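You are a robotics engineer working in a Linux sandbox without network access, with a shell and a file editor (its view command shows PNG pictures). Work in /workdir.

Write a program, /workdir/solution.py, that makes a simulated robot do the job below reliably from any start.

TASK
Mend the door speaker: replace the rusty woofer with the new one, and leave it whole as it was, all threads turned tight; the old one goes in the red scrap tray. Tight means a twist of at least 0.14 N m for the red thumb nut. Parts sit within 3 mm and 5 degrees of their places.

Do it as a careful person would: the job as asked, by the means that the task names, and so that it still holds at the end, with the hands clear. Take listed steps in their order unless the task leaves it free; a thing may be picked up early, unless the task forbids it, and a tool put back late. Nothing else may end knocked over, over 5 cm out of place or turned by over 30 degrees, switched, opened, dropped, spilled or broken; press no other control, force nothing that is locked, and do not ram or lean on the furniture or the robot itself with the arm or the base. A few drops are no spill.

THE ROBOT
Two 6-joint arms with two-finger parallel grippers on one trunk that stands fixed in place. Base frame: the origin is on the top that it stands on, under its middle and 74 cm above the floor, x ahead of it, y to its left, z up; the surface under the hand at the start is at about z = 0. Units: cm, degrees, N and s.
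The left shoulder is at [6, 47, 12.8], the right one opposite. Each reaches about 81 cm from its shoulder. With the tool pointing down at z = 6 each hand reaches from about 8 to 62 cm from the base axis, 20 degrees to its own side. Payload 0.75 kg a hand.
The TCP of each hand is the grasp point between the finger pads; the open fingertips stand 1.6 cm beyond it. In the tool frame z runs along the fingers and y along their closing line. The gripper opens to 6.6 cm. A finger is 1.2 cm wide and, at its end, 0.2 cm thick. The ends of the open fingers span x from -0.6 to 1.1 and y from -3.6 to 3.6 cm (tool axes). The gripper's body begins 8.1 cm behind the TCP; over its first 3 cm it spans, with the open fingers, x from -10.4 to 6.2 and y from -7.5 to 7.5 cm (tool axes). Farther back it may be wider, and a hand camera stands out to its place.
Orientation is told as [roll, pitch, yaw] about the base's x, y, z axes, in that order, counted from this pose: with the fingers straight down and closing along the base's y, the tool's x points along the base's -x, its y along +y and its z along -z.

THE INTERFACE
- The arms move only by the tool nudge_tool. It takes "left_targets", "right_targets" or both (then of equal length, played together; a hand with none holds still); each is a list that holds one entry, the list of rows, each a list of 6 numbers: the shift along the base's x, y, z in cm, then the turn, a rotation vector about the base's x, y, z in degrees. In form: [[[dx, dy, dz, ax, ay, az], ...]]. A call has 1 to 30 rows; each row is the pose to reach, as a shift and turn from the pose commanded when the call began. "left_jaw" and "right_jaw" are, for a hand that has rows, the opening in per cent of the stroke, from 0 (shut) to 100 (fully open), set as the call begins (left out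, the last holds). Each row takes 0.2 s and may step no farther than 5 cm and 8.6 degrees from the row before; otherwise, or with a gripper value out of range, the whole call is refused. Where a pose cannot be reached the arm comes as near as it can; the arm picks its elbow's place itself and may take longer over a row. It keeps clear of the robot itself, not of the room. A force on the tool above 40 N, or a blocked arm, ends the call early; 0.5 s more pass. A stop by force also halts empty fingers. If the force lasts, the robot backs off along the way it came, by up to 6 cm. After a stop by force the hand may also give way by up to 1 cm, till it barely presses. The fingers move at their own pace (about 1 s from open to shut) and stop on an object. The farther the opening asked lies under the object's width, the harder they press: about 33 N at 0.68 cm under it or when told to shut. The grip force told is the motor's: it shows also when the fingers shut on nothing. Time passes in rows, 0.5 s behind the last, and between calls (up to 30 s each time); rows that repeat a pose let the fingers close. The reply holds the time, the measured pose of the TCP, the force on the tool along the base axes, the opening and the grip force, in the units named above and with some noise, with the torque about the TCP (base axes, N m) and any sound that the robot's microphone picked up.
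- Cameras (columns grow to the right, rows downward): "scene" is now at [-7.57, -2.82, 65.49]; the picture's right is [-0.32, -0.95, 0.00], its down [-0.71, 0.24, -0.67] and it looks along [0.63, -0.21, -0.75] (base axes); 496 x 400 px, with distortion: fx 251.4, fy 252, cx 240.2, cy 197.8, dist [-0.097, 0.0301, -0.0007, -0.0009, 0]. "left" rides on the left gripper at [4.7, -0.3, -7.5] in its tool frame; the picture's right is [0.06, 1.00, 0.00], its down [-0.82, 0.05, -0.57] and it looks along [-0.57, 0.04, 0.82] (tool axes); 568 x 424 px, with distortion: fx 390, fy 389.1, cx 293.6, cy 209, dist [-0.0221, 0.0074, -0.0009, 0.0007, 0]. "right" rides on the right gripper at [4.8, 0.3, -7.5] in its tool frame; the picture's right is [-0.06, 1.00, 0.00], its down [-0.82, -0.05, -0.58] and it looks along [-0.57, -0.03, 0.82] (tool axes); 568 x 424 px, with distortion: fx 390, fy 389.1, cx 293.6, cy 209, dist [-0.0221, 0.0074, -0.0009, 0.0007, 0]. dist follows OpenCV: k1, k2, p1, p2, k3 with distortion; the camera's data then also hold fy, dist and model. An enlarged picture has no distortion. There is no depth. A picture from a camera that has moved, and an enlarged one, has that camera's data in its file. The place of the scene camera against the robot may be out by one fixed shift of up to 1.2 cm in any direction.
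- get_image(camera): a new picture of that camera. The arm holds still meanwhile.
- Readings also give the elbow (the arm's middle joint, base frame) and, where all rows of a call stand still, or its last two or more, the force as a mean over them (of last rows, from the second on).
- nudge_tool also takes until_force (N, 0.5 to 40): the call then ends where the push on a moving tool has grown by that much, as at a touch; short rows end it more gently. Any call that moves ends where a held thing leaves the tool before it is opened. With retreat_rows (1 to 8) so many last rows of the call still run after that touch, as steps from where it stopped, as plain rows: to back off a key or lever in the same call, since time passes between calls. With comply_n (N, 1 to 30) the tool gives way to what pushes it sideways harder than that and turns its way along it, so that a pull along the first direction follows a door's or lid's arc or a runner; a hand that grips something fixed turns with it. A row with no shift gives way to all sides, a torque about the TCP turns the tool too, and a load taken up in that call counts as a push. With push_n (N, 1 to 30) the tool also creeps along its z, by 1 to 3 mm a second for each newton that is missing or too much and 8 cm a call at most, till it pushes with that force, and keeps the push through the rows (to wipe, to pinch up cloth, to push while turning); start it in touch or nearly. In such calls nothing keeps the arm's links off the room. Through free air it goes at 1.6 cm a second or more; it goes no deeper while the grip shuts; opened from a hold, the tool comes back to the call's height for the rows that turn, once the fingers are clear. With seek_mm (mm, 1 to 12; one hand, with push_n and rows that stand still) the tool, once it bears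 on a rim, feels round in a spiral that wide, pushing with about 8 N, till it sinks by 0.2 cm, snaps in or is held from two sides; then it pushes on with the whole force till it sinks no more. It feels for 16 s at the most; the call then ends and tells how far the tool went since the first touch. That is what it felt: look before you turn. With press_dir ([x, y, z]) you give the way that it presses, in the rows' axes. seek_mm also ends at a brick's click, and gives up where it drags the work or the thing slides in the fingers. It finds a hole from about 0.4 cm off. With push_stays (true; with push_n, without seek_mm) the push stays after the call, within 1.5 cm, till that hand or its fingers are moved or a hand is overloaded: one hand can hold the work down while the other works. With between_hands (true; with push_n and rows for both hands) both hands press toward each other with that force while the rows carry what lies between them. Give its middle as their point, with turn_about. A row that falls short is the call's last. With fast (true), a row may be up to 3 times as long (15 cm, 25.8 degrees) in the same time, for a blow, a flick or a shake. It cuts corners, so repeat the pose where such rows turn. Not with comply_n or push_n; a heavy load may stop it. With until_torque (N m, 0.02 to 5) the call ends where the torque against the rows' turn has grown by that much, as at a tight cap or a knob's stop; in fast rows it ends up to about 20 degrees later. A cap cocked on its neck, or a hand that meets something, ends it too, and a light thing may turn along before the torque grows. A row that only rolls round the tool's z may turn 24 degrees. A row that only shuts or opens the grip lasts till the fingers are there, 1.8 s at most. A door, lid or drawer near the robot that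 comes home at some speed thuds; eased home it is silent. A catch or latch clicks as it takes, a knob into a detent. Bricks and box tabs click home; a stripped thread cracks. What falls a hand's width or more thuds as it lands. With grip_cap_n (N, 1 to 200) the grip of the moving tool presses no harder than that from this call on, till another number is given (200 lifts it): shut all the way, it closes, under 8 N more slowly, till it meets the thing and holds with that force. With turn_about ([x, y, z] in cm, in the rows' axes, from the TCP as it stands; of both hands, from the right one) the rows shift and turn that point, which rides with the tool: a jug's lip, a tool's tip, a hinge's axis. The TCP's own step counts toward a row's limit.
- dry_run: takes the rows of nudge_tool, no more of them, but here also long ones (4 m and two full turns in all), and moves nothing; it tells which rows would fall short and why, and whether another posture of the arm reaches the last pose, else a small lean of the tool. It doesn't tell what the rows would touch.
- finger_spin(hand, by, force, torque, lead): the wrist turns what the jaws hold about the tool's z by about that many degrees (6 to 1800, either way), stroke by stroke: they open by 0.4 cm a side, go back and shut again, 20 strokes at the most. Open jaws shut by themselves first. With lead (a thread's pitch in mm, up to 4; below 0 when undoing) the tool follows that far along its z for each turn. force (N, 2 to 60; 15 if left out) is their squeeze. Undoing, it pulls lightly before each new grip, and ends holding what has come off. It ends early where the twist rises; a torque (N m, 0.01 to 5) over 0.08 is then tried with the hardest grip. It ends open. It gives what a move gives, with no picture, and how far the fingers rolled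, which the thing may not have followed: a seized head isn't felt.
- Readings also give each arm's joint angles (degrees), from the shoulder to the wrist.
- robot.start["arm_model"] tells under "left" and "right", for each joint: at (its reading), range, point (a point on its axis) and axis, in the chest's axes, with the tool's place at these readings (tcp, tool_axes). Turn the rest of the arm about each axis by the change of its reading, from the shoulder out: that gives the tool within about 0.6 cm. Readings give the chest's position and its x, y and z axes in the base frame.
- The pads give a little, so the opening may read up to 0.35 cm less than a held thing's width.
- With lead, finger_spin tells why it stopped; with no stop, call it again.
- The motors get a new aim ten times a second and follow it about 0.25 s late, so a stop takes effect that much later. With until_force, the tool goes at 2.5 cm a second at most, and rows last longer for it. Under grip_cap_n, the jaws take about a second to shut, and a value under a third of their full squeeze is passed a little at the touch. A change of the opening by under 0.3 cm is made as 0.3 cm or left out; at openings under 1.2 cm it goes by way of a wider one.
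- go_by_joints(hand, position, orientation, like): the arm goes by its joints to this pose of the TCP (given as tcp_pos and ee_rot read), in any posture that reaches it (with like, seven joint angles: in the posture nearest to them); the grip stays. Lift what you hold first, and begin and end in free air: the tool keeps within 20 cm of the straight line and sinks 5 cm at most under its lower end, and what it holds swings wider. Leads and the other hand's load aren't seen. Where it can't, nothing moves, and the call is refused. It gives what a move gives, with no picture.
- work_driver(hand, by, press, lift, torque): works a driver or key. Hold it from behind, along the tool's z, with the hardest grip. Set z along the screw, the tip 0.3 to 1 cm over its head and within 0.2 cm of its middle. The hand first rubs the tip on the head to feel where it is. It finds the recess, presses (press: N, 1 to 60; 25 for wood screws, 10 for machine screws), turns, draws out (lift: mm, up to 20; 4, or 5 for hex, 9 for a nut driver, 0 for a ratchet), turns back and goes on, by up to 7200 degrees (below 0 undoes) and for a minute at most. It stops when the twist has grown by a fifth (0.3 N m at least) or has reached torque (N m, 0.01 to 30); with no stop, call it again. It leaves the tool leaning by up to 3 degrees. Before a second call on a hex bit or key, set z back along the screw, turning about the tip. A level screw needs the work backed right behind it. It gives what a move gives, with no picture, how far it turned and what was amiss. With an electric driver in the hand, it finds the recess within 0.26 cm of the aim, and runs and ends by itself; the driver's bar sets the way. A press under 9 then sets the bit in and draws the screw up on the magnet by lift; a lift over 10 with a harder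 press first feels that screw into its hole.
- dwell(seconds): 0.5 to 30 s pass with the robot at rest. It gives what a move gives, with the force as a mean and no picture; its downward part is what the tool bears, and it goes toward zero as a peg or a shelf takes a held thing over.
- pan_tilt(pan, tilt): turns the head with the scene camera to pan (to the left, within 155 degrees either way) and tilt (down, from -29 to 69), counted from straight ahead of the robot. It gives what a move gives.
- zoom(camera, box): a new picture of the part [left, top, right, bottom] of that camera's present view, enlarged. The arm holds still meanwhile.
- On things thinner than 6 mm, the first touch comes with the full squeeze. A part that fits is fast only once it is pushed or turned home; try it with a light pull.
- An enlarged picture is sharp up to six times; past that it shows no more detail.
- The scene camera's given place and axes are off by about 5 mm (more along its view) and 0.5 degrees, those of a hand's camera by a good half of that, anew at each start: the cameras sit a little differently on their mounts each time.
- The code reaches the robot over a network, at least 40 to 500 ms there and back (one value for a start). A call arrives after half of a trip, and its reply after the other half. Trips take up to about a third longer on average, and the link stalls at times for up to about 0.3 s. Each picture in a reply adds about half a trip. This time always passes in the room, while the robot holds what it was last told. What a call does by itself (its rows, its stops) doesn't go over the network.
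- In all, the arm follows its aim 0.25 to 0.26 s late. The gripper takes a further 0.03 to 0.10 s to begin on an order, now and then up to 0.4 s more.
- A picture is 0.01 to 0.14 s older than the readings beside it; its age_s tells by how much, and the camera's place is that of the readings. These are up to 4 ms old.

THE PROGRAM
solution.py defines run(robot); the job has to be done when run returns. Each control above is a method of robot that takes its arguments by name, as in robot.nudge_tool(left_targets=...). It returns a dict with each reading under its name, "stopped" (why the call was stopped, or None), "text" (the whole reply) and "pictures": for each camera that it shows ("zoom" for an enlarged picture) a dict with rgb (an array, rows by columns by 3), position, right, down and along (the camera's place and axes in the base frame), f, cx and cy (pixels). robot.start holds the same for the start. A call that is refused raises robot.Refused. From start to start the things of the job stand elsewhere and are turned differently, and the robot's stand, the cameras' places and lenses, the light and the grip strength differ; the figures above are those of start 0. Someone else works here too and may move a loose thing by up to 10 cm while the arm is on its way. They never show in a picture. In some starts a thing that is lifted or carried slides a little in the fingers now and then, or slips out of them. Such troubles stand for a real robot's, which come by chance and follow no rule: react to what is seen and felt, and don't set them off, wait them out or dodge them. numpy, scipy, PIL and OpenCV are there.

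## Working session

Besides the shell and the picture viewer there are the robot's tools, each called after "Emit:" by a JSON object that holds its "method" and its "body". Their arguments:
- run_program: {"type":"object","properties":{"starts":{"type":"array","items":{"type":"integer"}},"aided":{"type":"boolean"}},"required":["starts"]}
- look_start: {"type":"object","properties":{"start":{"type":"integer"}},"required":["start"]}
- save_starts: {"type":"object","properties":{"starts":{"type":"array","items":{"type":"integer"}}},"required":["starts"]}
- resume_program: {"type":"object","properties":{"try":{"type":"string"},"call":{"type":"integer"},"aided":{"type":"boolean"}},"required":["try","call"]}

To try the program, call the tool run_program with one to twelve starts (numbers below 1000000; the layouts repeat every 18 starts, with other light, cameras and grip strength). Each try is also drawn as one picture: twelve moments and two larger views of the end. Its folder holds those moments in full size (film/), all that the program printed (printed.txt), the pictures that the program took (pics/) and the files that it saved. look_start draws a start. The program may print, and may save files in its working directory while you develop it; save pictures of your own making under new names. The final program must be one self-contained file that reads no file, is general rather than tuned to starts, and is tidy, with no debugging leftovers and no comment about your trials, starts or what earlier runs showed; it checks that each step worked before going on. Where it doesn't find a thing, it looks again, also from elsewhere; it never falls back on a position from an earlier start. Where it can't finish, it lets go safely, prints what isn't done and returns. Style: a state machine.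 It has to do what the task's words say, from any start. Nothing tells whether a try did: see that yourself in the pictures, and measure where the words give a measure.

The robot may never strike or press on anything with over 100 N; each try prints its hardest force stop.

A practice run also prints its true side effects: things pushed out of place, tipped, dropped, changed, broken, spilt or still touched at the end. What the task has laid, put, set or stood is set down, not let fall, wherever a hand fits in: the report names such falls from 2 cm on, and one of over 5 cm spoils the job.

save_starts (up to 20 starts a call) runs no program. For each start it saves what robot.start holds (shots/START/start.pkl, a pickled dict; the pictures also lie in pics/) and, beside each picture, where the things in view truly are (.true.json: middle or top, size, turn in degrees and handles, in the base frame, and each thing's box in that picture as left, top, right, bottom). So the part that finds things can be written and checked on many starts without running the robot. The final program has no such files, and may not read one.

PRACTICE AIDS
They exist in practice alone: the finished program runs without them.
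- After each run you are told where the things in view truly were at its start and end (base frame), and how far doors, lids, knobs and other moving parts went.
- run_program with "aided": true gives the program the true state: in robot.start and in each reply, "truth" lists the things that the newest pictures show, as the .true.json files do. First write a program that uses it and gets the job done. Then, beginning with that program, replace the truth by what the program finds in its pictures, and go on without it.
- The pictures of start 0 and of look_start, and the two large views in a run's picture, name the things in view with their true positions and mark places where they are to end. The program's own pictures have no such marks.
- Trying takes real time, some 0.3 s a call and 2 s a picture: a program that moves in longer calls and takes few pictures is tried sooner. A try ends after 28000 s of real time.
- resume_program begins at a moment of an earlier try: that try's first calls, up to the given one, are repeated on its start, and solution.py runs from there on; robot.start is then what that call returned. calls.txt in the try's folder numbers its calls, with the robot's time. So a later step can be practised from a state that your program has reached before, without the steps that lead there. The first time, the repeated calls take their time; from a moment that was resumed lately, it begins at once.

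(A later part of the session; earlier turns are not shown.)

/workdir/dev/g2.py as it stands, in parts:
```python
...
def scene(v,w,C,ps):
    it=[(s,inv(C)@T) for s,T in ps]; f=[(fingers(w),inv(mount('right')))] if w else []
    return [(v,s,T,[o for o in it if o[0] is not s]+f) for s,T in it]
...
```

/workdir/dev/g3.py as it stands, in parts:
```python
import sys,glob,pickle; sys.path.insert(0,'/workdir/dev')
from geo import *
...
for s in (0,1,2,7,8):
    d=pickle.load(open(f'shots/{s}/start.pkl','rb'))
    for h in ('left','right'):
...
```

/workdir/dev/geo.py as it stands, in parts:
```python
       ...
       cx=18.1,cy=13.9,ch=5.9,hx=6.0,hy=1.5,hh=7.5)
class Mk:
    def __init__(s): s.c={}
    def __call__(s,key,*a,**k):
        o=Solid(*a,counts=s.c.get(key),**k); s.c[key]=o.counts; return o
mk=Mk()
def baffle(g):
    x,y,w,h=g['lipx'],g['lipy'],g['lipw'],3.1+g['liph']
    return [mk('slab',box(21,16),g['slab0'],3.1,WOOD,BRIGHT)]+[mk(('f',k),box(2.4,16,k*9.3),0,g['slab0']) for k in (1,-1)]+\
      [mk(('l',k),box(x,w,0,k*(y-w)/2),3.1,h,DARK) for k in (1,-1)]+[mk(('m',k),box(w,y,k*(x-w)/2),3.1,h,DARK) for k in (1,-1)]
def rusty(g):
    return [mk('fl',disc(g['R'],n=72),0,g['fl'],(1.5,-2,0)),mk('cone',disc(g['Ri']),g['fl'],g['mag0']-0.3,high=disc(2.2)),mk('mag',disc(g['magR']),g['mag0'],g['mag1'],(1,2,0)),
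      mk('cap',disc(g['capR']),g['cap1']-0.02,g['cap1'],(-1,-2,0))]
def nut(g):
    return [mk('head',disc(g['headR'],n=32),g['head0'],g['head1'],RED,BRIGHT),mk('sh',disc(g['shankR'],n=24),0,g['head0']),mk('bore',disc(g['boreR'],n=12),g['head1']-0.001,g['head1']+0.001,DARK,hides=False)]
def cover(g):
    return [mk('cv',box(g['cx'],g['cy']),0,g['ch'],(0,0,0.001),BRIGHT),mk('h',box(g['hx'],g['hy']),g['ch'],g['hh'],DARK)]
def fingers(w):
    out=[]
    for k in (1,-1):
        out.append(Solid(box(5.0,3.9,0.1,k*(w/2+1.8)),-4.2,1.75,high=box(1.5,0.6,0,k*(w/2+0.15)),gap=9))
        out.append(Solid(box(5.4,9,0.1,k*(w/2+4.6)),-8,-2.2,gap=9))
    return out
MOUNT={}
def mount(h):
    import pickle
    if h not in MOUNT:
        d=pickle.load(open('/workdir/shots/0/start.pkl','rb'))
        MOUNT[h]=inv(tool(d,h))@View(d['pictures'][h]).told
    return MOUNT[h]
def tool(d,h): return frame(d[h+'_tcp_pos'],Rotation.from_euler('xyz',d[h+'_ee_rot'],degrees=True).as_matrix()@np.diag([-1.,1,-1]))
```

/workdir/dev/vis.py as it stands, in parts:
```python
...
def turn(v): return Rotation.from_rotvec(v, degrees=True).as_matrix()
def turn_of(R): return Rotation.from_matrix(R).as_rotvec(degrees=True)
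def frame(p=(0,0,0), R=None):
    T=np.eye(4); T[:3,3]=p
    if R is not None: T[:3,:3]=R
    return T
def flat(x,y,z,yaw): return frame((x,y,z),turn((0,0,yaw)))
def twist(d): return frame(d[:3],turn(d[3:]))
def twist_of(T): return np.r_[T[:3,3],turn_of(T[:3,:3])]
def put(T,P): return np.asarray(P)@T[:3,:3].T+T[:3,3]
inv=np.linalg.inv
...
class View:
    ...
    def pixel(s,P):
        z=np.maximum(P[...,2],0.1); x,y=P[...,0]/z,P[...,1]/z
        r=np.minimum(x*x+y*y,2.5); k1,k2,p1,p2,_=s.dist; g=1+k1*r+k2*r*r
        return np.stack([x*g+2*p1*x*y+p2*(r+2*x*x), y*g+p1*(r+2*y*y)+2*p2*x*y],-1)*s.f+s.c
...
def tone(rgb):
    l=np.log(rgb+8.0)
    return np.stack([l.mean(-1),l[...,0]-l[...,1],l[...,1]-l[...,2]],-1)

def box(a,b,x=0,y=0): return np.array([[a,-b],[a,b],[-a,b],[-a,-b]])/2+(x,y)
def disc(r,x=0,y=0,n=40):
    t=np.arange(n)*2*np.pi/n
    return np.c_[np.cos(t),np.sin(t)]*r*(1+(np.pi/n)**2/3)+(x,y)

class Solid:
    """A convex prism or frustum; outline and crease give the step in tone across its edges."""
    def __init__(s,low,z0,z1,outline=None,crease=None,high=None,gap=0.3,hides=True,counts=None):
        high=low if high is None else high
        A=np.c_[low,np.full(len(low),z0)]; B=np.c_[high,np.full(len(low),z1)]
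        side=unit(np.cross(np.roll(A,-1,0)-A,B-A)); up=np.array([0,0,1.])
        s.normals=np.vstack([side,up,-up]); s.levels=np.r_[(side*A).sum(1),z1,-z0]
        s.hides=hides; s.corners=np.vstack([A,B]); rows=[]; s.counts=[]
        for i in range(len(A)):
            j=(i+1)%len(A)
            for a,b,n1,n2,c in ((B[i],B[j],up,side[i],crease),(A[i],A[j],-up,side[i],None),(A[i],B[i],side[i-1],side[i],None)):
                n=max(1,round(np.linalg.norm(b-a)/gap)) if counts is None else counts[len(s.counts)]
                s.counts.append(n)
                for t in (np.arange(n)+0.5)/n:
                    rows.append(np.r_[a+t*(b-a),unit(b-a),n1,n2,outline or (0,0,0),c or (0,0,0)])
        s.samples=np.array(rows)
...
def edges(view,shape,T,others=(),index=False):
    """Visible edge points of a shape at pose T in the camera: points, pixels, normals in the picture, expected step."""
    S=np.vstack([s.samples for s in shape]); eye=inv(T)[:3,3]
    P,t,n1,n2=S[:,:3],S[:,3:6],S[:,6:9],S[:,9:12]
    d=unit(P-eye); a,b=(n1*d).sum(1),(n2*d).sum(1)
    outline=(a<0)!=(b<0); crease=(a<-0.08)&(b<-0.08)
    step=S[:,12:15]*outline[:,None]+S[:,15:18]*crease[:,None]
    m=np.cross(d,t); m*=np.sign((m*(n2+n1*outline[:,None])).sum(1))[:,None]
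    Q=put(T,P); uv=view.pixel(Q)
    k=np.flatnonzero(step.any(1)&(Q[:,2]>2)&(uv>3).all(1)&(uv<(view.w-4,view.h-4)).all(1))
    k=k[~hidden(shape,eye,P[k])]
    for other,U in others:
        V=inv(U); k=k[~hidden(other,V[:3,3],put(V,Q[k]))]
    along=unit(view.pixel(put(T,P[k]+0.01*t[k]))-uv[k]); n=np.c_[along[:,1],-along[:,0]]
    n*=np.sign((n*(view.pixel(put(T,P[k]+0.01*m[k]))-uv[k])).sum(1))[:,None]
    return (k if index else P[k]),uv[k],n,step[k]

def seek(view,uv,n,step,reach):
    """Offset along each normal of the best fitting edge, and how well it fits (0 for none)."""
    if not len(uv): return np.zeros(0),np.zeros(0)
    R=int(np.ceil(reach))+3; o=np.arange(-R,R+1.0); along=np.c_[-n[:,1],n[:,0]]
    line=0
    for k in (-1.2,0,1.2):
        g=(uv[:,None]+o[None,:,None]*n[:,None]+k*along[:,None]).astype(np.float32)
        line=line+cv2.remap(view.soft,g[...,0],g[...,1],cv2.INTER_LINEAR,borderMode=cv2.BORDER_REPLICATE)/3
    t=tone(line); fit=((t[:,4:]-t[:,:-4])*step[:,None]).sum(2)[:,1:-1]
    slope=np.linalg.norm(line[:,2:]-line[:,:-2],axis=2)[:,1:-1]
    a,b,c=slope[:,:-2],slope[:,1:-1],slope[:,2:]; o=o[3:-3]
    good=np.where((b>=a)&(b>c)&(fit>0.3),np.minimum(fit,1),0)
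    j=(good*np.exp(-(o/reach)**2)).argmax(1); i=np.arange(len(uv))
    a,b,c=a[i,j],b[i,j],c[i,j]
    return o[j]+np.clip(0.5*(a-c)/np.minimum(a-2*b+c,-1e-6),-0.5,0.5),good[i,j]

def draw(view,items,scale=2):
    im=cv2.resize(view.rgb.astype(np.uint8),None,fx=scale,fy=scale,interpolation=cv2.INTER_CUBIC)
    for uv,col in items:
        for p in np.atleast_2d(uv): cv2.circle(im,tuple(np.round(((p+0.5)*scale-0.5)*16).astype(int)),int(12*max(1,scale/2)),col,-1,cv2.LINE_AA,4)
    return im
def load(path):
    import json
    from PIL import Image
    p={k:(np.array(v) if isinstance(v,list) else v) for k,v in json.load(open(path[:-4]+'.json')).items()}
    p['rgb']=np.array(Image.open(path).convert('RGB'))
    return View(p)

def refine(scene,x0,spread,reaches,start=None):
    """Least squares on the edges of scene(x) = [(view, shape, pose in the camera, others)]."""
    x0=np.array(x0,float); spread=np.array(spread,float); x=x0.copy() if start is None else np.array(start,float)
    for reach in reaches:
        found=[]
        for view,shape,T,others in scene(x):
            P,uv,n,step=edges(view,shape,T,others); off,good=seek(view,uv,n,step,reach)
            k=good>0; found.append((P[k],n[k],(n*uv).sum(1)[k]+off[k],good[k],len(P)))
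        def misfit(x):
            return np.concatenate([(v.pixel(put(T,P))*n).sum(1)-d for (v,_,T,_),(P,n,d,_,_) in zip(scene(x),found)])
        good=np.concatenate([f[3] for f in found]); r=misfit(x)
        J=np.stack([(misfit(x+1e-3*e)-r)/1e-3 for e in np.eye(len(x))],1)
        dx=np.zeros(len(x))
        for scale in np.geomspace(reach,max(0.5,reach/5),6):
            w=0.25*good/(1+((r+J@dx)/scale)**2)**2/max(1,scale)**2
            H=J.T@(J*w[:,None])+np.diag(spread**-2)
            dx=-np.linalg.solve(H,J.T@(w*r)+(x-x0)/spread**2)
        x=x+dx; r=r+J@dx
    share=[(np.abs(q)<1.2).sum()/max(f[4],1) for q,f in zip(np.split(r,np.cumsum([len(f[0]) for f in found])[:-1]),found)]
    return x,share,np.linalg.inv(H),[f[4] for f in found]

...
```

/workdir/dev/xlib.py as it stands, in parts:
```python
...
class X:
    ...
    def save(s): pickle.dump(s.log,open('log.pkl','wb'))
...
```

View /tmp/m.png

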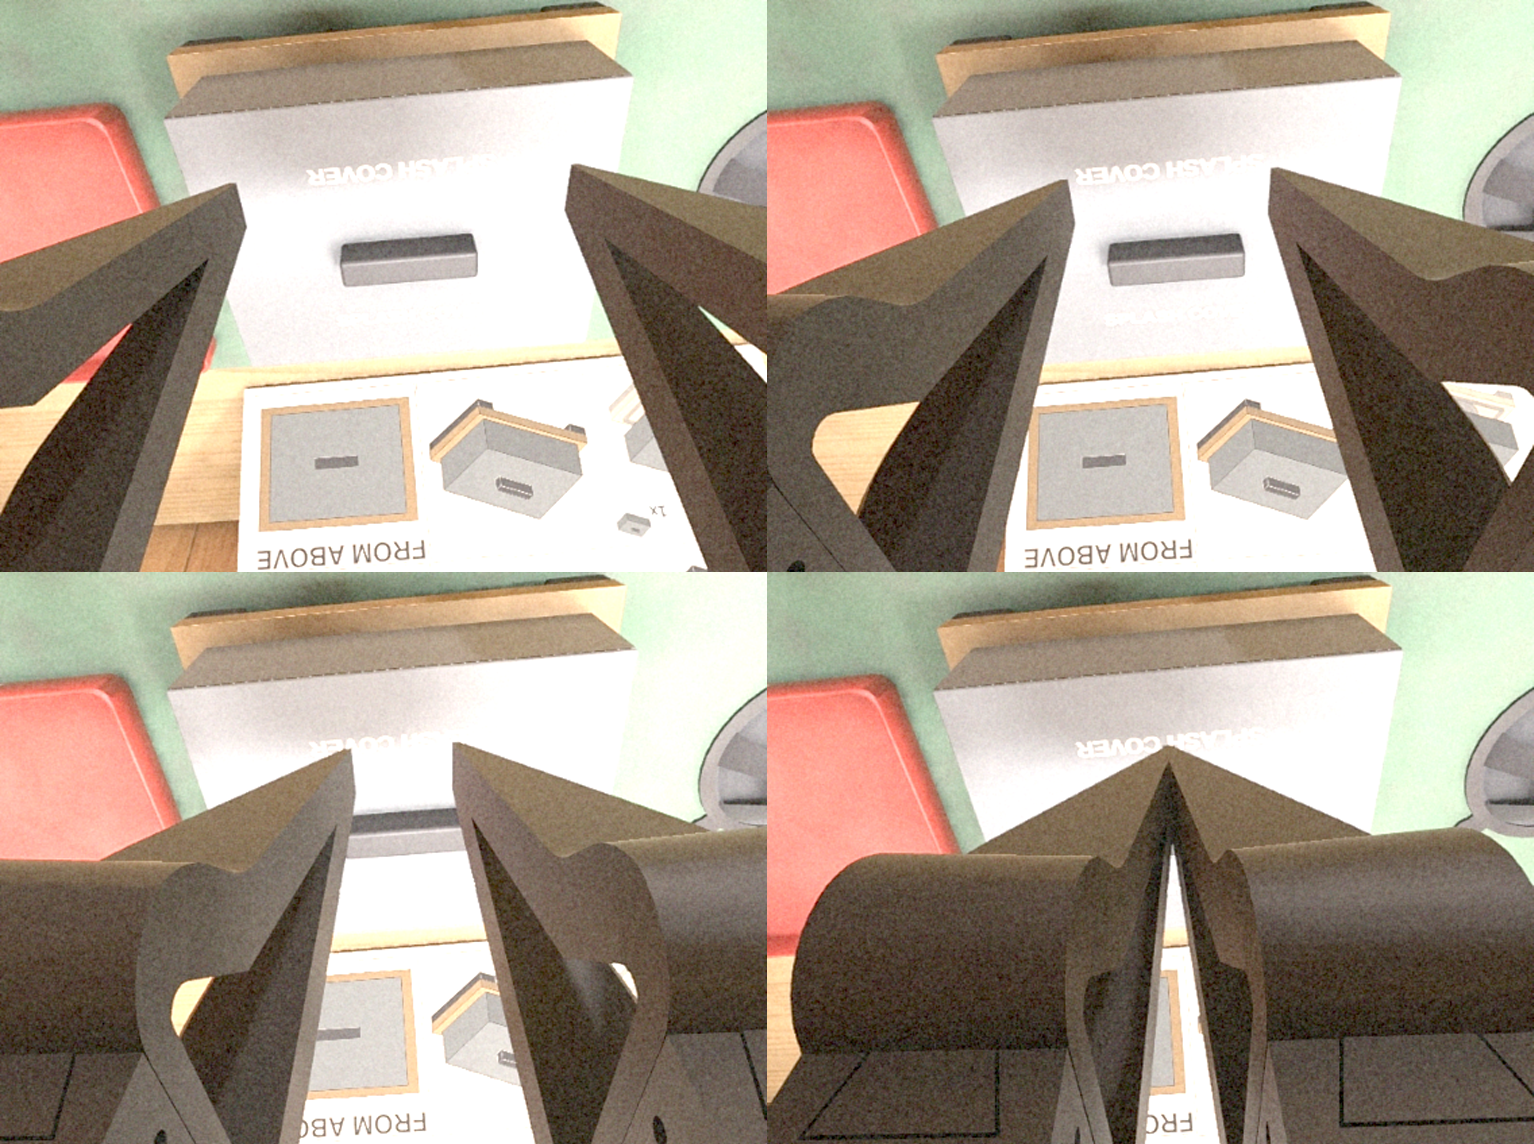

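```bash
cd /workdir; python3 - <<'EOF'
s=open('dev/vis.py').read()
a=s.index('def seek('); b=s.index('def draw(')
s=s[:a]+'''def seek(view,uv,n,step,reach,keep=4):
    """Offsets along each normal of the edges that fit best, and how well each fits (0 for none)."""
    if not len(uv): return np.zeros((0,keep)),np.zeros((0,keep))
    R=int(np.ceil(reach))+3; o=np.arange(-R,R+1.0); along=np.c_[-n[:,1],n[:,0]]
    line=0
    for k in (-1.2,0,1.2):
        g=(uv[:,None]+o[None,:,None]*n[:,None]+k*along[:,None]).astype(np.float32)
        line=line+cv2.remap(view.soft,g[...,0],g[...,1],cv2.INTER_LINEAR,borderMode=cv2.BORDER_REPLICATE)/3
    t=tone(line); d=(t[:,4:]-t[:,:-4])[:,1:-1]
    fit=(np.dstack([d[...,:2],np.abs(d[...,:2])])*step[:,None]).sum(2)
    slope=np.linalg.norm(line[:,2:]-line[:,:-2],axis=2)[:,1:-1]
    a,b,c=slope[:,:-2],slope[:,1:-1],slope[:,2:]; o=o[3:-3]
    good=np.where((b>=a)&(b>c)&(fit>0.25),np.minimum(fit,1),0)
    at=o+np.clip(0.5*(a-c)/np.minimum(a-2*b+c,-1e-6),-0.5,0.5)
    j=np.argsort(-good*np.exp(-0.3*(o/reach)**2),axis=1)[:,:keep]
    return np.take_along_axis(at,j,1),np.take_along_axis(good,j,1)

'''+s[b:s.index('def refine(')]+'''def hunt(J,off,good,mean,spread,reach):
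    """Random search, narrowing by steps, for the change that lays most points on an edge."""
    rng=np.random.default_rng(0); k=rng.permutation(len(J))[:250]
    J,off,good=(a[k].astype(np.float32) for a in (J,off,good))
    cov=np.linalg.inv(np.diag(spread**-2.0)+J.T@J/len(J)/(reach/2)**2); centre=np.zeros(len(mean))
    for width in np.geomspace(max(2,reach/6),1.3,12):
        X=np.vstack([centre,rng.multivariate_normal(centre,cov,300)])
        r=(X.astype(np.float32)@J.T)[...,None]-off
        score=(good/(1+(r/np.float32(width))**2)).max(2).mean(1)-0.002*(((X-mean)/spread)**2).sum(1)
        top=X[np.argsort(-score)[:25]]; cov=0.3*cov+0.7*(top-centre).T@(top-centre)/len(top); centre=top[:12].mean(0)
    return centre

class Fit: pass
def refine(scene,x0,spread,reaches,start=None):
    """Least squares on the edges of scene(x) = [(view, shape, pose in the camera, others)]."""
    x0=np.array(x0,float); spread=np.array(spread,float); x=x0.copy() if start is None else np.array(start,float)
    for reach in reaches:
        found=[]
        for view,shape,T,others in scene(x):
            P,uv,n,step=edges(view,shape,T,others); found.append((P,n,*seek(view,uv,n,step,reach)))
        def across(x): return np.concatenate([(v.pixel(put(T,f[0]))*f[1]).sum(1) for (v,_,T,_),f in zip(scene(x),found)])
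        off,good=(np.vstack([f[i] for f in found]) for i in (2,3)); here=across(x)
        J=np.stack([(across(x+1e-3*e)-here)/1e-3 for e in np.eye(len(x))],1)
        dx=hunt(J,off,good,x0-x,spread,reach) if reach>5 and len(J) else np.zeros(len(x))
        for scale in (2.5,1.8,1.3,1.0,0.8,0.7):
            r=(J@dx)[:,None]-off; w=good/(1+(r/scale)**2)**2; j=w.argmax(1)[:,None]
            r,w=(np.take_along_axis(a,j,1)[:,0] for a in (r,w)); w=w*0.3
            H=J.T@(J*w[:,None])+np.diag(spread**-2)
            dx=dx-np.linalg.solve(H,J.T@(w*r)+(x+dx-x0)/spread**2)
        x=x+dx
    o=Fit(); o.x=x; o.cov=np.linalg.inv(H); hit=(np.abs(r)<1.2)&(w>0)
    o.seen=np.array([len(f[0]) for f in found]); o.hits=np.array([h.sum() for h in np.split(hit,np.cumsum(o.seen)[:-1])])
    o.shares=o.hits/np.maximum(o.seen,1); o.share=o.hits.sum()/max(o.seen.sum(),1)
    return o
def overlay(sc,scale=2):
    items=[]
    for s in sc:
        P,uv,n,st=edges(*s); off,good=seek(s[0],uv,n,st,2.5); ok=((good>0)&(abs(off)<1.2)).any(1)
        items+=[(uv[ok],(0,255,0)),(uv[~ok],(0,200,255))]
    return draw(sc[0][0],items,scale)
def sheet(ims,cols,w=760,path='/tmp/m.png'):
    from PIL import Image
    h=int(w*424/568); ims=[cv2.resize(i,(w,h),interpolation=cv2.INTER_AREA) for i in ims]
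    ims+=[ims[0]*0]*(-len(ims)%cols)
    Image.fromarray(np.vstack([np.hstack(ims[i:i+cols]) for i in range(0,len(ims),cols)])).save(path)
'''
s=s.replace("outline or (0,0,0),c or (0,0,0)","outline or (0,0,0,0),c or (0,0,0,0)").replace("S[:,12:15]*outline[:,None]+S[:,15:18]*crease[:,None]","S[:,12:16]*outline[:,None]+S[:,16:20]*crease[:,None]")
s=s.replace(",l[...,0]-l[...,1],l[...,1]-l[...,2]],-1)",",l[...,0]-l[...,1]],-1)")
open('dev/vis.py','w').write(s)
g=open('dev/geo.py').read()
a=g.index('DARK='); b=g.index('class Mk')
g=g[:a]+'''# steps: (dL, da, |dL|, |da|)
DARK=(1.3,0,0,0); SHADE=(-2,0,0,0); WOOD=(-0.7,-1.7,0,0); RED=(0,-2,0,0); LIP=(0.7,1.8,0,0); GREY=(0,0,0.5,3.5); GREEN=(0,2.2,0,0)
G=dict(slab0=1.5,lipx=17.43,lipy=13.18,lipw=0.25,liph=0.65,R=5.9,Ri=5.0,fl=0.3,magR=2.75,mag0=3.25,mag1=4.7,capR=2.58,cap1=4.8,
       headR=1.08,head0=1.46,head1=2.45,shankR=0.6,boreR=0.26,stud=6.8,earR=0.95,holeR=0.35,labR=1.8,
       cx=18.1,cy=13.9,ch=5.9,hx=6.0,hy=1.5,hh=7.5,
       t0=-0.1,t1=1.1,tt=0.12,tz=1.6,b0=-1.3,b1=2.3,bt=2.3,bi=0.0,gi=0.0)
'''+g[b:g.index('def baffle')]+'''def baffle(g):
    x,y,w,h=g['lipx'],g['lipy'],g['lipw'],3.1+g['liph']
    return [mk('slab',box(21,16),g['slab0'],3.1,WOOD,SHADE)]+[mk(('f',k),box(2.4,16,k*9.3),0,g['slab0']) for k in (1,-1)]+\\
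      [mk(('l',k),box(x,w,0,k*(y-w)/2),3.1,h,LIP) for k in (1,-1)]+[mk(('m',k),box(w,y,k*(x-w)/2),3.1,h,LIP) for k in (1,-1)]
def rusty(g):
    return [mk('fl',disc(g['R'],n=72),0,g['fl'],(1,-1.5,0,0)),mk('cone',disc(g['Ri']),g['fl'],g['mag0']-0.3,high=disc(2.2)),mk('mag',disc(g['magR']),g['mag0'],g['mag1']),
      mk('cap',disc(g['capR']),g['cap1']-0.02,g['cap1'],(-0.7,-1.5,0,0))]
def fresh(g):
    return [mk('nfl',disc(g['R'],n=72),0,g['fl'],(0.7,0,0,2)),mk('cone',disc(g['Ri']),g['fl'],g['mag0']-0.3,high=disc(2.2)),mk('mag',disc(g['magR']),g['mag0'],g['mag1']),
      mk('lab',disc(g['labR']),g['cap1']-0.02,g['cap1'],(0,2,0,0))]+[mk(('ear',k),disc(g['earR'],k*g['stud'],n=24),0,g['fl'],(0.7,0,0,2)) for k in (1,-1)]+\\
      [mk(('neck',k),box(1.4,1.2,k*6.1),0,g['fl']+0.05) for k in (1,-1)]
def nut(g):
    return [mk('head',disc(g['headR'],n=32),g['head0'],g['head1'],RED,SHADE),mk('sh',disc(g['shankR'],n=24),0,g['head0']),mk('bore',disc(g['boreR'],n=12),g['head1']-0.001,g['head1']+0.001,DARK,hides=False)]
def cover(g):
    return [mk('cv',box(g['cx'],g['cy']),0,g['ch'],GREY,SHADE),mk('h',box(g['hx'],g['hy']),g['ch'],g['hh'],DARK)]
BOARD=[Solid(box(70,28),1.18,1.2,GREEN,gap=0.6)]
TRAY=[Solid(box(18.6,18.6),0,2.8,high=box(19,19))]
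def fingers(w,g=G,m=mk):
    out=[]
    for k in (1,-1):
        y=w/2+g['gi']
        out.append(m(('fi',k),box(g['b1']-g['b0'],g['bt']-g['bi'],(g['b1']+g['b0'])/2,k*(y+(g['bt']+g['bi'])/2)),-2.4,g['tz'],DARK,high=box(g['t1']-g['t0'],g['tt'],(g['t1']+g['t0'])/2,k*(y+g['tt']/2)),gap=0.1))
        out.append(m(('fb',k),box(5.3,9,0.15,k*(w/2+4.4)),-8,-1.6,gap=9))
    return out
def pad(w):
    return [s for k in (1,-1) for s in (Solid(box(4.4,2.9,0.5,k*(w/2+1.3)),-2.4,1.75,high=box(1.5,0.5,0.5,k*(w/2+0.1)),gap=9),Solid(box(5.6,9,0.15,k*(w/2+4.4)),-8,-1.7,gap=9))]
'''+g[g.index('MOUNT={}'):]
g=g.replace("""        d=pickle.load(open('/workdir/shots/0/start.pkl','rb'))
        MOUNT[h]=inv(tool(d,h))@View(d['pictures'][h]).told""","""        D=[pickle.load(open(f'/workdir/shots/{s}/start.pkl','rb')) for s in range(18)]
        M=[inv(tool(d,h))@View(d['pictures'][h]).told for d in D]
        MOUNT[h]=M[0]@twist(np.mean([twist_of(inv(M[0])@m) for m in M],0))""")
g+='''
def runviews(run):
    """[(camera, view, readings, file)] for the pictures of a run made with xlib"""
    import pickle,glob
    log=pickle.load(open(run+'/log.pkl','rb')); fs=[f for f in sorted(glob.glob(run+'/pics/*.png')) if '/000_' not in f]
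    ev=[e for e in log if e[3]['pics']]; assert len(ev)==len(fs)
    return [(e[2]['camera'],e[1],load(f),e[4],f) for e,f in zip(ev,fs)]
'''
open('dev/geo.py','w').write(g)
EOF
cat > dev/g4.py <<'EOF'
import sys,glob,pickle; sys.path.insert(0,'/workdir/dev')
from geo import *
np.set_printoptions(precision=2,suppress=True,linewidth=160)
print({h:(mount(h)[:3,3],turn_of(mount(h)[:3,:3])) for h in ('left','right')})
sets=[]
for s in (0,1,7):
    R=runviews(f'runs/009_start{s}')
    sets.append(('right',[(v,r['right_grip_width']) for c,n,v,r,f in R if c=='right'][-7:]))
    sets.append(('left',[(v,r['left_grip_width']) for c,n,v,r,f in R if c=='left'][:3]))
for s in range(18):
    if s in (0,1,7): continue
    d=pickle.load(open(f'shots/{s}/start.pkl','rb'))
    for h in ('left','right'): sets.append((h,[(View(d['pictures'][h]),6.6)]))
sets=[(h,[(v,w) for v,w in L if w>1]) for h,L in sets]
SP=np.array([.25,.25,.25,.3,.3,.3])
def sc(h,L,x,F): return [(v,F[w],inv(mount(h)@twist(x)),[]) for v,w in L]
def allf(g): return {w:fingers(w,g) for w in {w for h,L in sets for v,w in L}}
X=np.zeros((len(sets),6)); keys=['t0','t1','tt','b0','b1','bt','gi']
for it,reach in enumerate([30,20,12,8,4,3,3]):
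    F=allf(G); Fs=[allf({**G,k:G[k]+1e-3}) for k in keys]; n=len(keys)
    rows=[]
    for i,(h,L) in enumerate(sets):
        for v,w in L:
            T=lambda x:inv(mount(h)@twist(x))
            k,uv,nn,st=edges(v,F[w],T(X[i]),index=True); off,good=seek(v,uv,nn,st,reach,1); m=good[:,0]>0.5; k,nn,off=k[m],nn[m],off[m,0]
            pr=lambda x,F:(v.pixel(put(T(x),np.vstack([q.samples for q in F[w]])[k,:3]))*nn).sum(1)
            b=pr(X[i],F); J=np.zeros((len(k),6*len(sets)+n))
            for j in range(6): J[:,6*i+j]=(pr(X[i]+1e-3*np.eye(6)[j],F)-b)/1e-3
            for j in range(n): J[:,-n+j]=(pr(X[i],Fs[j])-b)/1e-3
            rows.append((J,-off))
    J=np.vstack([r[0] for r in rows]); r=np.concatenate([r[1] for r in rows]); dx=np.zeros(J.shape[1])
    pri=np.r_[np.tile(SP**-2,len(sets)),np.ones(n)]; x0=np.r_[X.ravel(),np.zeros(n)]
    for s_ in np.geomspace(reach,0.7,8):
        w=0.3/(1+((r+J@dx)/s_)**2)**2; dx=-np.linalg.solve(J.T@(J*w[:,None])+np.diag(pri),J.T@(w*r)+pri*x0)
    X+=dx[:-n].reshape(-1,6)
    for k,d in zip(keys,dx[-n:]): G[k]+=d
    print(np.median(abs(r+J@dx)),{k:round(float(G[k]),3) for k in keys})
print(X[:6]); print(X.mean(0),X.std(0))
F=allf(G)
sheet([overlay(sc(*sets[i][:1],[sets[i][1][j]],X[i],F)) for i,j in ((2,3),(2,4),(3,0),(10,0))],2,700)
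EOF
time python3 dev/g4.py
```

```text
{'left': (array([ 4.75, -0.28, -7.49]), array([-28.11, -26.46,  83.64])), 'right': (array([ 4.75,  0.29, -7.54]), array([-26.9 , -28.53,  90.23]))}
0.20710699565716073 {'t0': -0.141, 't1': 0.851, 'tt': 0.228, 'b0': -0.728, 'b1': 1.544, 'bt': 2.411, 'gi': 0.03}
0.1171529715929559 {'t0': -0.139, 't1': 0.866, 'tt': 0.156, 'b0': -0.808, 'b1': 1.784, 'bt': 1.465, 'gi': 0.015}
0.09813168056057663 {'t0': -0.135, 't1': 0.869, 'tt': 0.161, 'b0': -0.805, 'b1': 1.781, 'bt': 1.509, 'gi': 0.018}
0.09463881373883226 {'t0': -0.135, 't1': 0.869, 'tt': 0.163, 'b0': -0.805, 'b1': 1.785, 'bt': 1.497, 'gi': 0.016}
0.09222346200179299 {'t0': -0.126, 't1': 0.877, 'tt': 0.16, 'b0': -0.796, 'b1': 1.796, 'bt': 1.484, 'gi': 0.01}
0.09131896130341842 {'t0': -0.122, 't1': 0.88, 'tt': 0.159, 'b0': -0.792, 'b1': 1.801, 'bt': 1.478, 'gi': 0.008}
0.09121832371876502 {'t0': -0.122, 't1': 0.881, 'tt': 0.159, 'b0': -0.792, 'b1': 1.801, 'bt': 1.48, 'gi': 0.008}
[[-0.07  0.2  -0.27 -0.09  0.14  0.25]
 [-0.   -0.25  0.14  0.26 -0.08 -0.39]
 [-0.15  0.1  -0.66  0.18  0.   -0.07]
 [ 0.19  0.19  0.06 -0.28  0.04 -0.07]
 [-0.36  0.1   0.58 -0.29 -0.39  0.19]
 [ 0.06 -0.1  -0.03 -0.01 -0.13 -0.02]]
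[-0.04 -0.02  0.03  0.01 -0.   -0.03] [0.14 0.17 0.41 0.12 0.13 0.22]
real	0m11.358s
user	0m11.976s
sys	0m0.733s
```

View /tmp/m.png

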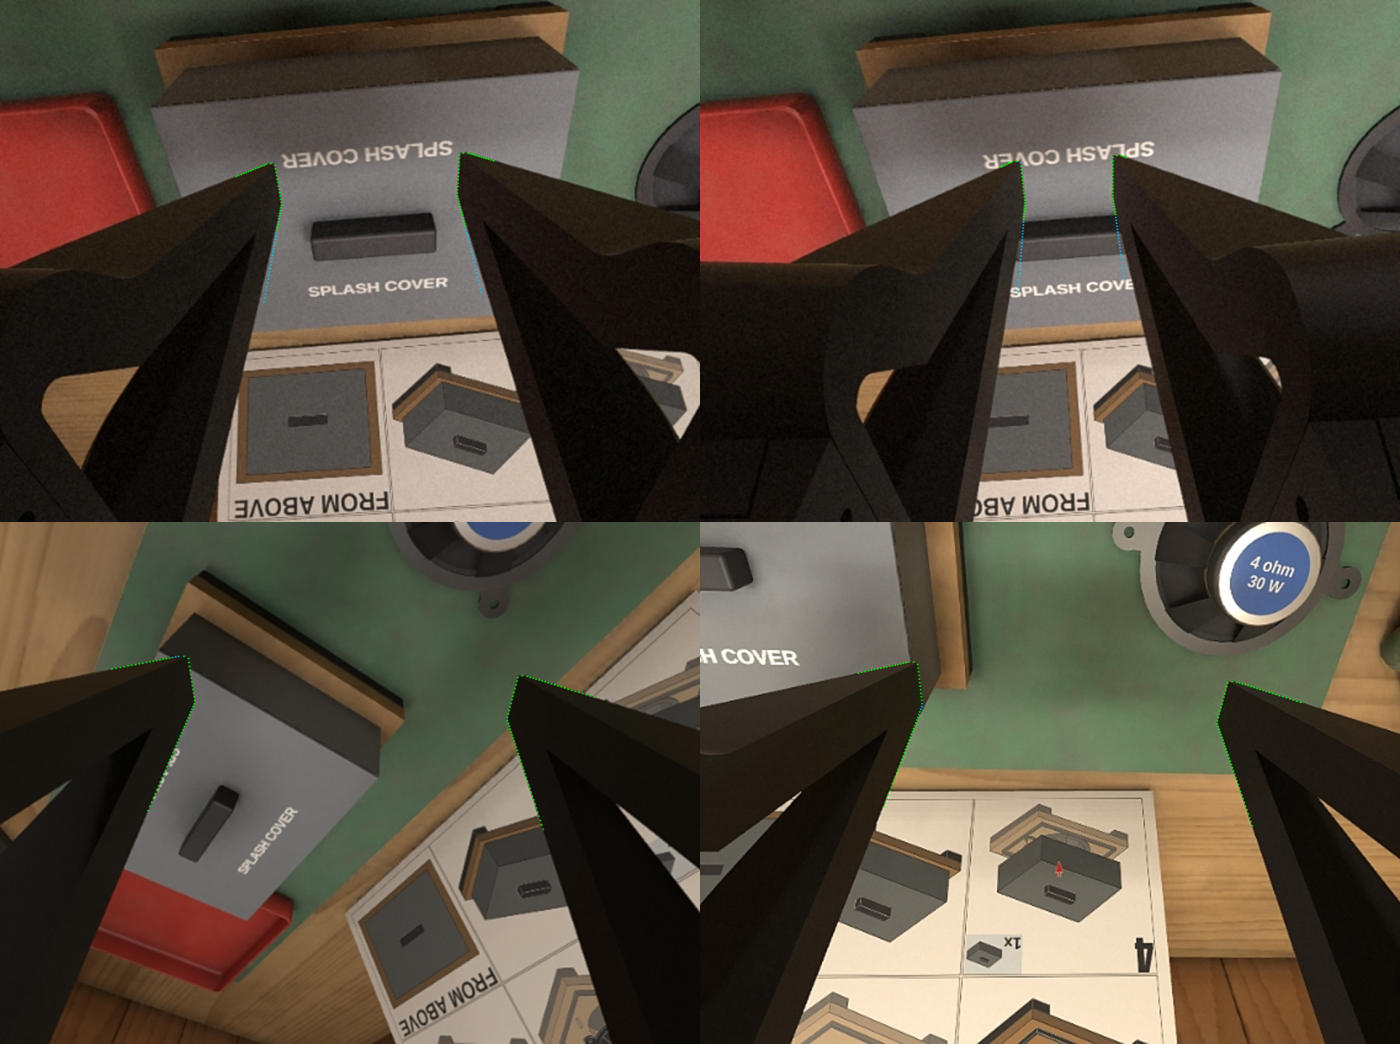

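```bash
cd /workdir; python3 - <<'EOF'
g=open('dev/geo.py').read()
g=g.replace("t0=-0.1,t1=1.1,tt=0.12,tz=1.6,b0=-1.3,b1=2.3,bt=2.3,bi=0.0,gi=0.0","t0=-0.12,t1=0.88,tt=0.16,tz=1.6,b0=-1.2,b1=1.8,bt=1.48,bi=0.25,gi=0.0")
g=g.replace("        out.append(m(('fb',k),box(5.3,9,0.15,k*(w/2+4.4)),-8,-1.6,gap=9))\n","")
g=g.replace("-2.4,g['tz'],DARK,high","-2.4,g['tz'],DARK,high").replace("gap=0.1))\n","gap=0.1))\n        S=out[-1].samples; out[-1].samples=S[(S[:,2]>-1.0)|((S[:,0]<0)&(S[:,2]>-2.39))]\n")
open('dev/geo.py','w').write(g)
s=open('dev/g4.py').read().replace("'bt','gi']","'bt','gi','bi']").replace("[30,20,12,8,4,3,3]","[30,20,12,10,8,6,4,3,3]").replace("    print(np.median","    if it>6: print(np.median")
s+="pickle.dump((G,X[:6]),open('/tmp/fing.pkl','wb'))\n"
open('dev/g4.py','w').write(s)
EOF
python3 dev/g4.py
cat > dev/g5.py <<'EOF'
import sys,glob,pickle,json,time; sys.path.insert(0,'/workdir/dev')
from geo import *
np.set_printoptions(precision=2,suppress=True,linewidth=160)
Gf,XM=pickle.load(open('/tmp/fing.pkl','rb')); G.update(Gf)
out=[];ims=[]
for si,s in enumerate((0,1,7)):
    t={a['name']:a for a in json.load(open(f'shots/{s}/pics/000_scene.true.json'))['things']}
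    c=t['speaker baffle']['centre']; B=flat(c[0],c[1],1.2,-90); w=t['new woofer']
    ps=[(baffle(G),B),(cover(G),B@flat(0,0,3.1,0)),(BOARD,flat(c[0]+2,c[1],0,-90)),(TRAY,flat(c[0]+4,c[1]-24.3,1.2,0)),(fresh(G),flat(*w['centre'][:2],1.2,w['yaw']))]
    for cam,n,v,r,f in runviews(f'runs/009_start{s}'):
        if cam=='scene': continue
        M=mount(cam)@twist(XM[2*si+(cam=='left')]); Tr=v.told@inv(mount(cam)); fg=[(pad(r[cam+'_grip_width']),inv(M))]
        def sc(x):
            Ci=inv(frame(Tr[:3,3]+x[:3],turn(x[3:])@Tr[:3,:3])@M); it=[(s_,Ci@T) for s_,T in ps]
            return [(v,a,T,[o for o in it if o[0] is not a]+fg) for a,T in it]
        t0=time.time(); o=refine(sc,np.zeros(6),[.8,.8,.8,4,4,5],[70,30,12,4,3])
        print(s,cam,f[-13:-10],o.x,o.shares[[0,1,2,4]],o.seen[[0,1,2,4]],np.sqrt(np.diag(o.cov))[[0,3]],round(time.time()-t0,1),file=open('/tmp/g5.txt','a'))
        out.append((s,cam,r,Tr,o.x,o.cov,o.share,M,f)); 
        if len(out)%19==3: ims.append(overlay(sc(o.x)))
pickle.dump(out,open('/tmp/pnp.pkl','wb')); sheet(ims,3,500)
EOF
rm -f /tmp/g5.txt; time python3 dev/g5.py; head -37 /tmp/g5.txt
```

```text
{'left': (array([ 4.75, -0.28, -7.49]), array([-28.11, -26.46,  83.64])), 'right': (array([ 4.75,  0.29, -7.54]), array([-26.9 , -28.53,  90.23]))}
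0.07350990235439477 {'t0': -0.117, 't1': 0.881, 'tt': 0.168, 'b0': -1.532, 'b1': 1.676, 'bt': 1.929, 'gi': -0.0, 'bi': 0.385}
0.07287900211838269 {'t0': -0.116, 't1': 0.883, 'tt': 0.167, 'b0': -1.533, 'b1': 1.677, 'bt': 1.932, 'gi': -0.001, 'bi': 0.386}
[[-0.02  0.18 -0.25 -0.13 -0.11  0.18]
 [-0.09 -0.26  0.17  0.26  0.33 -0.29]
 [-0.1   0.08 -0.65  0.08 -0.19 -0.13]
 [ 0.17  0.18  0.08 -0.25  0.15 -0.02]
 [-0.39  0.15  0.63  0.09 -0.22  0.21]
 [-0.01 -0.13 -0.01 -0.12  0.17  0.06]]
[-0.04 -0.02  0.03  0.    0.01  0.  ] [0.15 0.18 0.43 0.09 0.13 0.16]
0 right 010 [ 0.22 -0.84  0.48 -0.55  3.61 -5.56] [0.75 0.9  0.89 1.  ] [ 36 300  53   9] [0.05 0.21] 0.2
0 right 012 [ 0.21 -0.79  0.61 -0.64  3.64 -6.12] [0.72 0.89 0.78 0.  ] [162 304  59   0] [0.02 0.25] 0.2
0 right 015 [ 0.28 -0.86  0.72 -0.79  3.99 -6.23] [1.   0.94 0.87 0.  ] [102 231  53   0] [0.03 0.27] 0.2
0 right 017 [ 0.1  -0.57  0.53 -0.23  4.03 -6.19] [0.91 0.88 0.86 0.94] [ 75 260  90  53] [0.03 0.11] 0.2
0 right 019 [ 0.02 -0.46  0.47  0.3   4.17 -5.9 ] [0.93 0.94 1.   0.87] [ 28 316 137 194] [0.04 0.06] 0.2
0 right 022 [-0.01 -0.33  0.42  0.51  3.86 -6.56] [0.94 0.81 0.98 0.97] [120 255  63  63] [0.03 0.07] 0.2
0 right 024 [ 0.09 -0.76  0.47  0.07  4.05 -5.29] [0.   0.98 0.98 0.88] [  0 205 161 193] [0.05 0.09] 0.2
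0 right 026 [ 0.17 -0.42  0.37  0.14  4.29 -5.77] [0.96 0.73 0.88 0.95] [ 55 207  65  55] [0.06 0.12] 0.2
0 right 029 [ 0.03 -0.71  0.4  -0.08  3.88 -5.73] [0.92 0.93 1.   0.  ] [ 53 239   7   0] [0.04 0.3 ] 0.2
0 right 031 [ 0.06 -0.07  0.58  1.27  4.86 -5.52] [0.92 0.92 0.91 0.72] [132 307 137  85] [0.04 0.07] 0.2
0 right 033 [-0.04 -0.35  0.35  0.67  3.79 -6.36] [0.98 0.82 0.84 0.84] [143 283  77  69] [0.05 0.07] 0.2
0 right 036 [ 0.29 -0.82  0.49 -0.9   3.4  -5.89] [1.   0.86 0.54 0.  ] [ 57 199  72   0] [0.05 0.32] 0.2
0 right 039 [ 0.25 -0.96  0.53 -0.44  3.67 -5.61] [0.   0.85 0.99 0.  ] [  0 201  89   0] [0.04 0.13] 0.2
0 right 041 [ 0.13 -1.05  0.53 -0.61  3.51 -5.76] [0.97 0.89 0.99 0.  ] [124 279  78   0] [0.04 0.09] 0.2
0 right 043 [ 0.65 -1.19  0.52 -1.6   4.45 -6.49] [0.96 0.85 1.   0.  ] [142 205  35   0] [0.05 0.34] 0.2
0 right 046 [ 0.46 -0.73  0.64 -0.94  5.02 -6.49] [0.98 0.87 0.96 0.  ] [118 162  25   0] [0.06 0.36] 0.2
0 right 048 [ 0.17 -0.78  0.47 -0.53  3.9  -6.01] [0.77 0.89 0.89 0.  ] [163 310  63   0] [0.03 0.26] 0.2
0 right 050 [ 0.35 -0.87  0.41 -0.16  3.92 -6.67] [0.79 0.94 0.71 0.  ] [126 306   7   0] [0.03 0.29] 0.2
0 right 052 [ 0.22 -0.58  0.74 -1.29  3.92 -5.61] [0.99 0.88 0.96 0.  ] [ 90 304  84   0] [0.03 0.29] 0.2
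0 right 055 [ 0.24 -0.69  0.52 -0.53  4.77 -5.91] [0.72 0.89 0.82 0.  ] [161 279  67   0] [0.02 0.23] 0.2
0 right 057 [ 0.19 -0.78  0.49 -0.37  3.98 -6.05] [0.8  0.9  0.94 0.  ] [163 313  63   0] [0.03 0.26] 0.2
0 right 059 [ 0.2  -0.78  0.51 -0.5   3.95 -6.07] [0.76 0.86 0.87 0.  ] [160 242  46   0] [0.03 0.31] 0.2
0 right 061 [ 0.21 -0.74  0.52 -0.62  3.96 -6.11] [0.75 0.89 0.77 0.  ] [160 185  30   0] [0.04 0.4 ] 0.2
0 right 063 [ 0.29 -0.64  0.36 -0.72  4.09 -6.12] [0.77 0.94 0.73 0.  ] [160 114  15   0] [0.09 0.73] 0.2
0 right 066 [ 0.2  -0.74  0.5  -0.49  3.93 -6.06] [0.78 0.89 0.89 0.  ] [163 314  61   0] [0.03 0.27] 0.2
0 left /07 [-0.07  0.34  0.38 -0.82  1.88 -3.55] [0.96 0.95 0.99 0.68] [134 239 119  65] [0.07 0.14] 0.2
0 left /07 [ 0.1   0.31  0.4  -0.78  2.21 -3.5 ] [0.96 0.97 1.   0.  ] [123 336 102   0] [0.04 0.1 ] 0.2
0 left /07 [ 0.05  0.08  0.58 -0.15  2.46 -2.78] [0.96 0.97 0.62 0.25] [137 162  26  73] [0.07 0.28] 0.2
0 left /07 [ 0.01  0.3   0.34 -0.36  2.65 -2.95] [0.98 0.88 0.93 0.95] [183 288  29  43] [0.04 0.11] 0.2
0 left /07 [ 0.03  0.26  0.46 -0.96  1.22 -3.25] [0.97 0.98 0.98 0.  ] [ 64 358 129   0] [0.04 0.1 ] 0.2
0 left /08 [ 0.12  0.26  0.5  -1.15  0.42 -2.83] [0.97 0.71 1.   0.  ] [ 80 210  46   0] [0.07 0.14] 0.2
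0 left /08 [ 0.2   0.34  0.47 -1.26  0.06 -2.33] [0.58 0.91 1.   0.55] [130 204  34 116] [0.05 0.15] 0.2
0 left /08 [ 0.21  0.31  0.47 -1.36  0.33 -2.18] [0.53 0.99 1.   0.73] [105 139  25 116] [0.04 0.13] 0.2
0 left /08 [ 0.24  0.26  0.36 -0.98  0.36 -1.8 ] [0.37 0.96 0.33 1.  ] [ 59 132   3  51] [0.07 0.16] 0.2
0 left /09 [-0.24  0.11  0.31 -1.43  1.66 -2.61] [1.   1.   1.   0.43] [ 33  10  72 215] [0.16 0.4 ] 0.2
0 left /09 [-0.22  0.09  0.17 -0.96  1.53 -2.06] [0.   0.   0.8  0.58] [  0   0  56 181] [0.09 0.42] 0.2
0 left /09 [-0.25  0.09  0.29 -1.16  1.7  -2.11] [0.96 0.68 1.   0.5 ] [ 98  75  59 202] [0.06 0.19] 0.2
real	0m27.587s
user	0m27.542s
sys	0m0.260s
```

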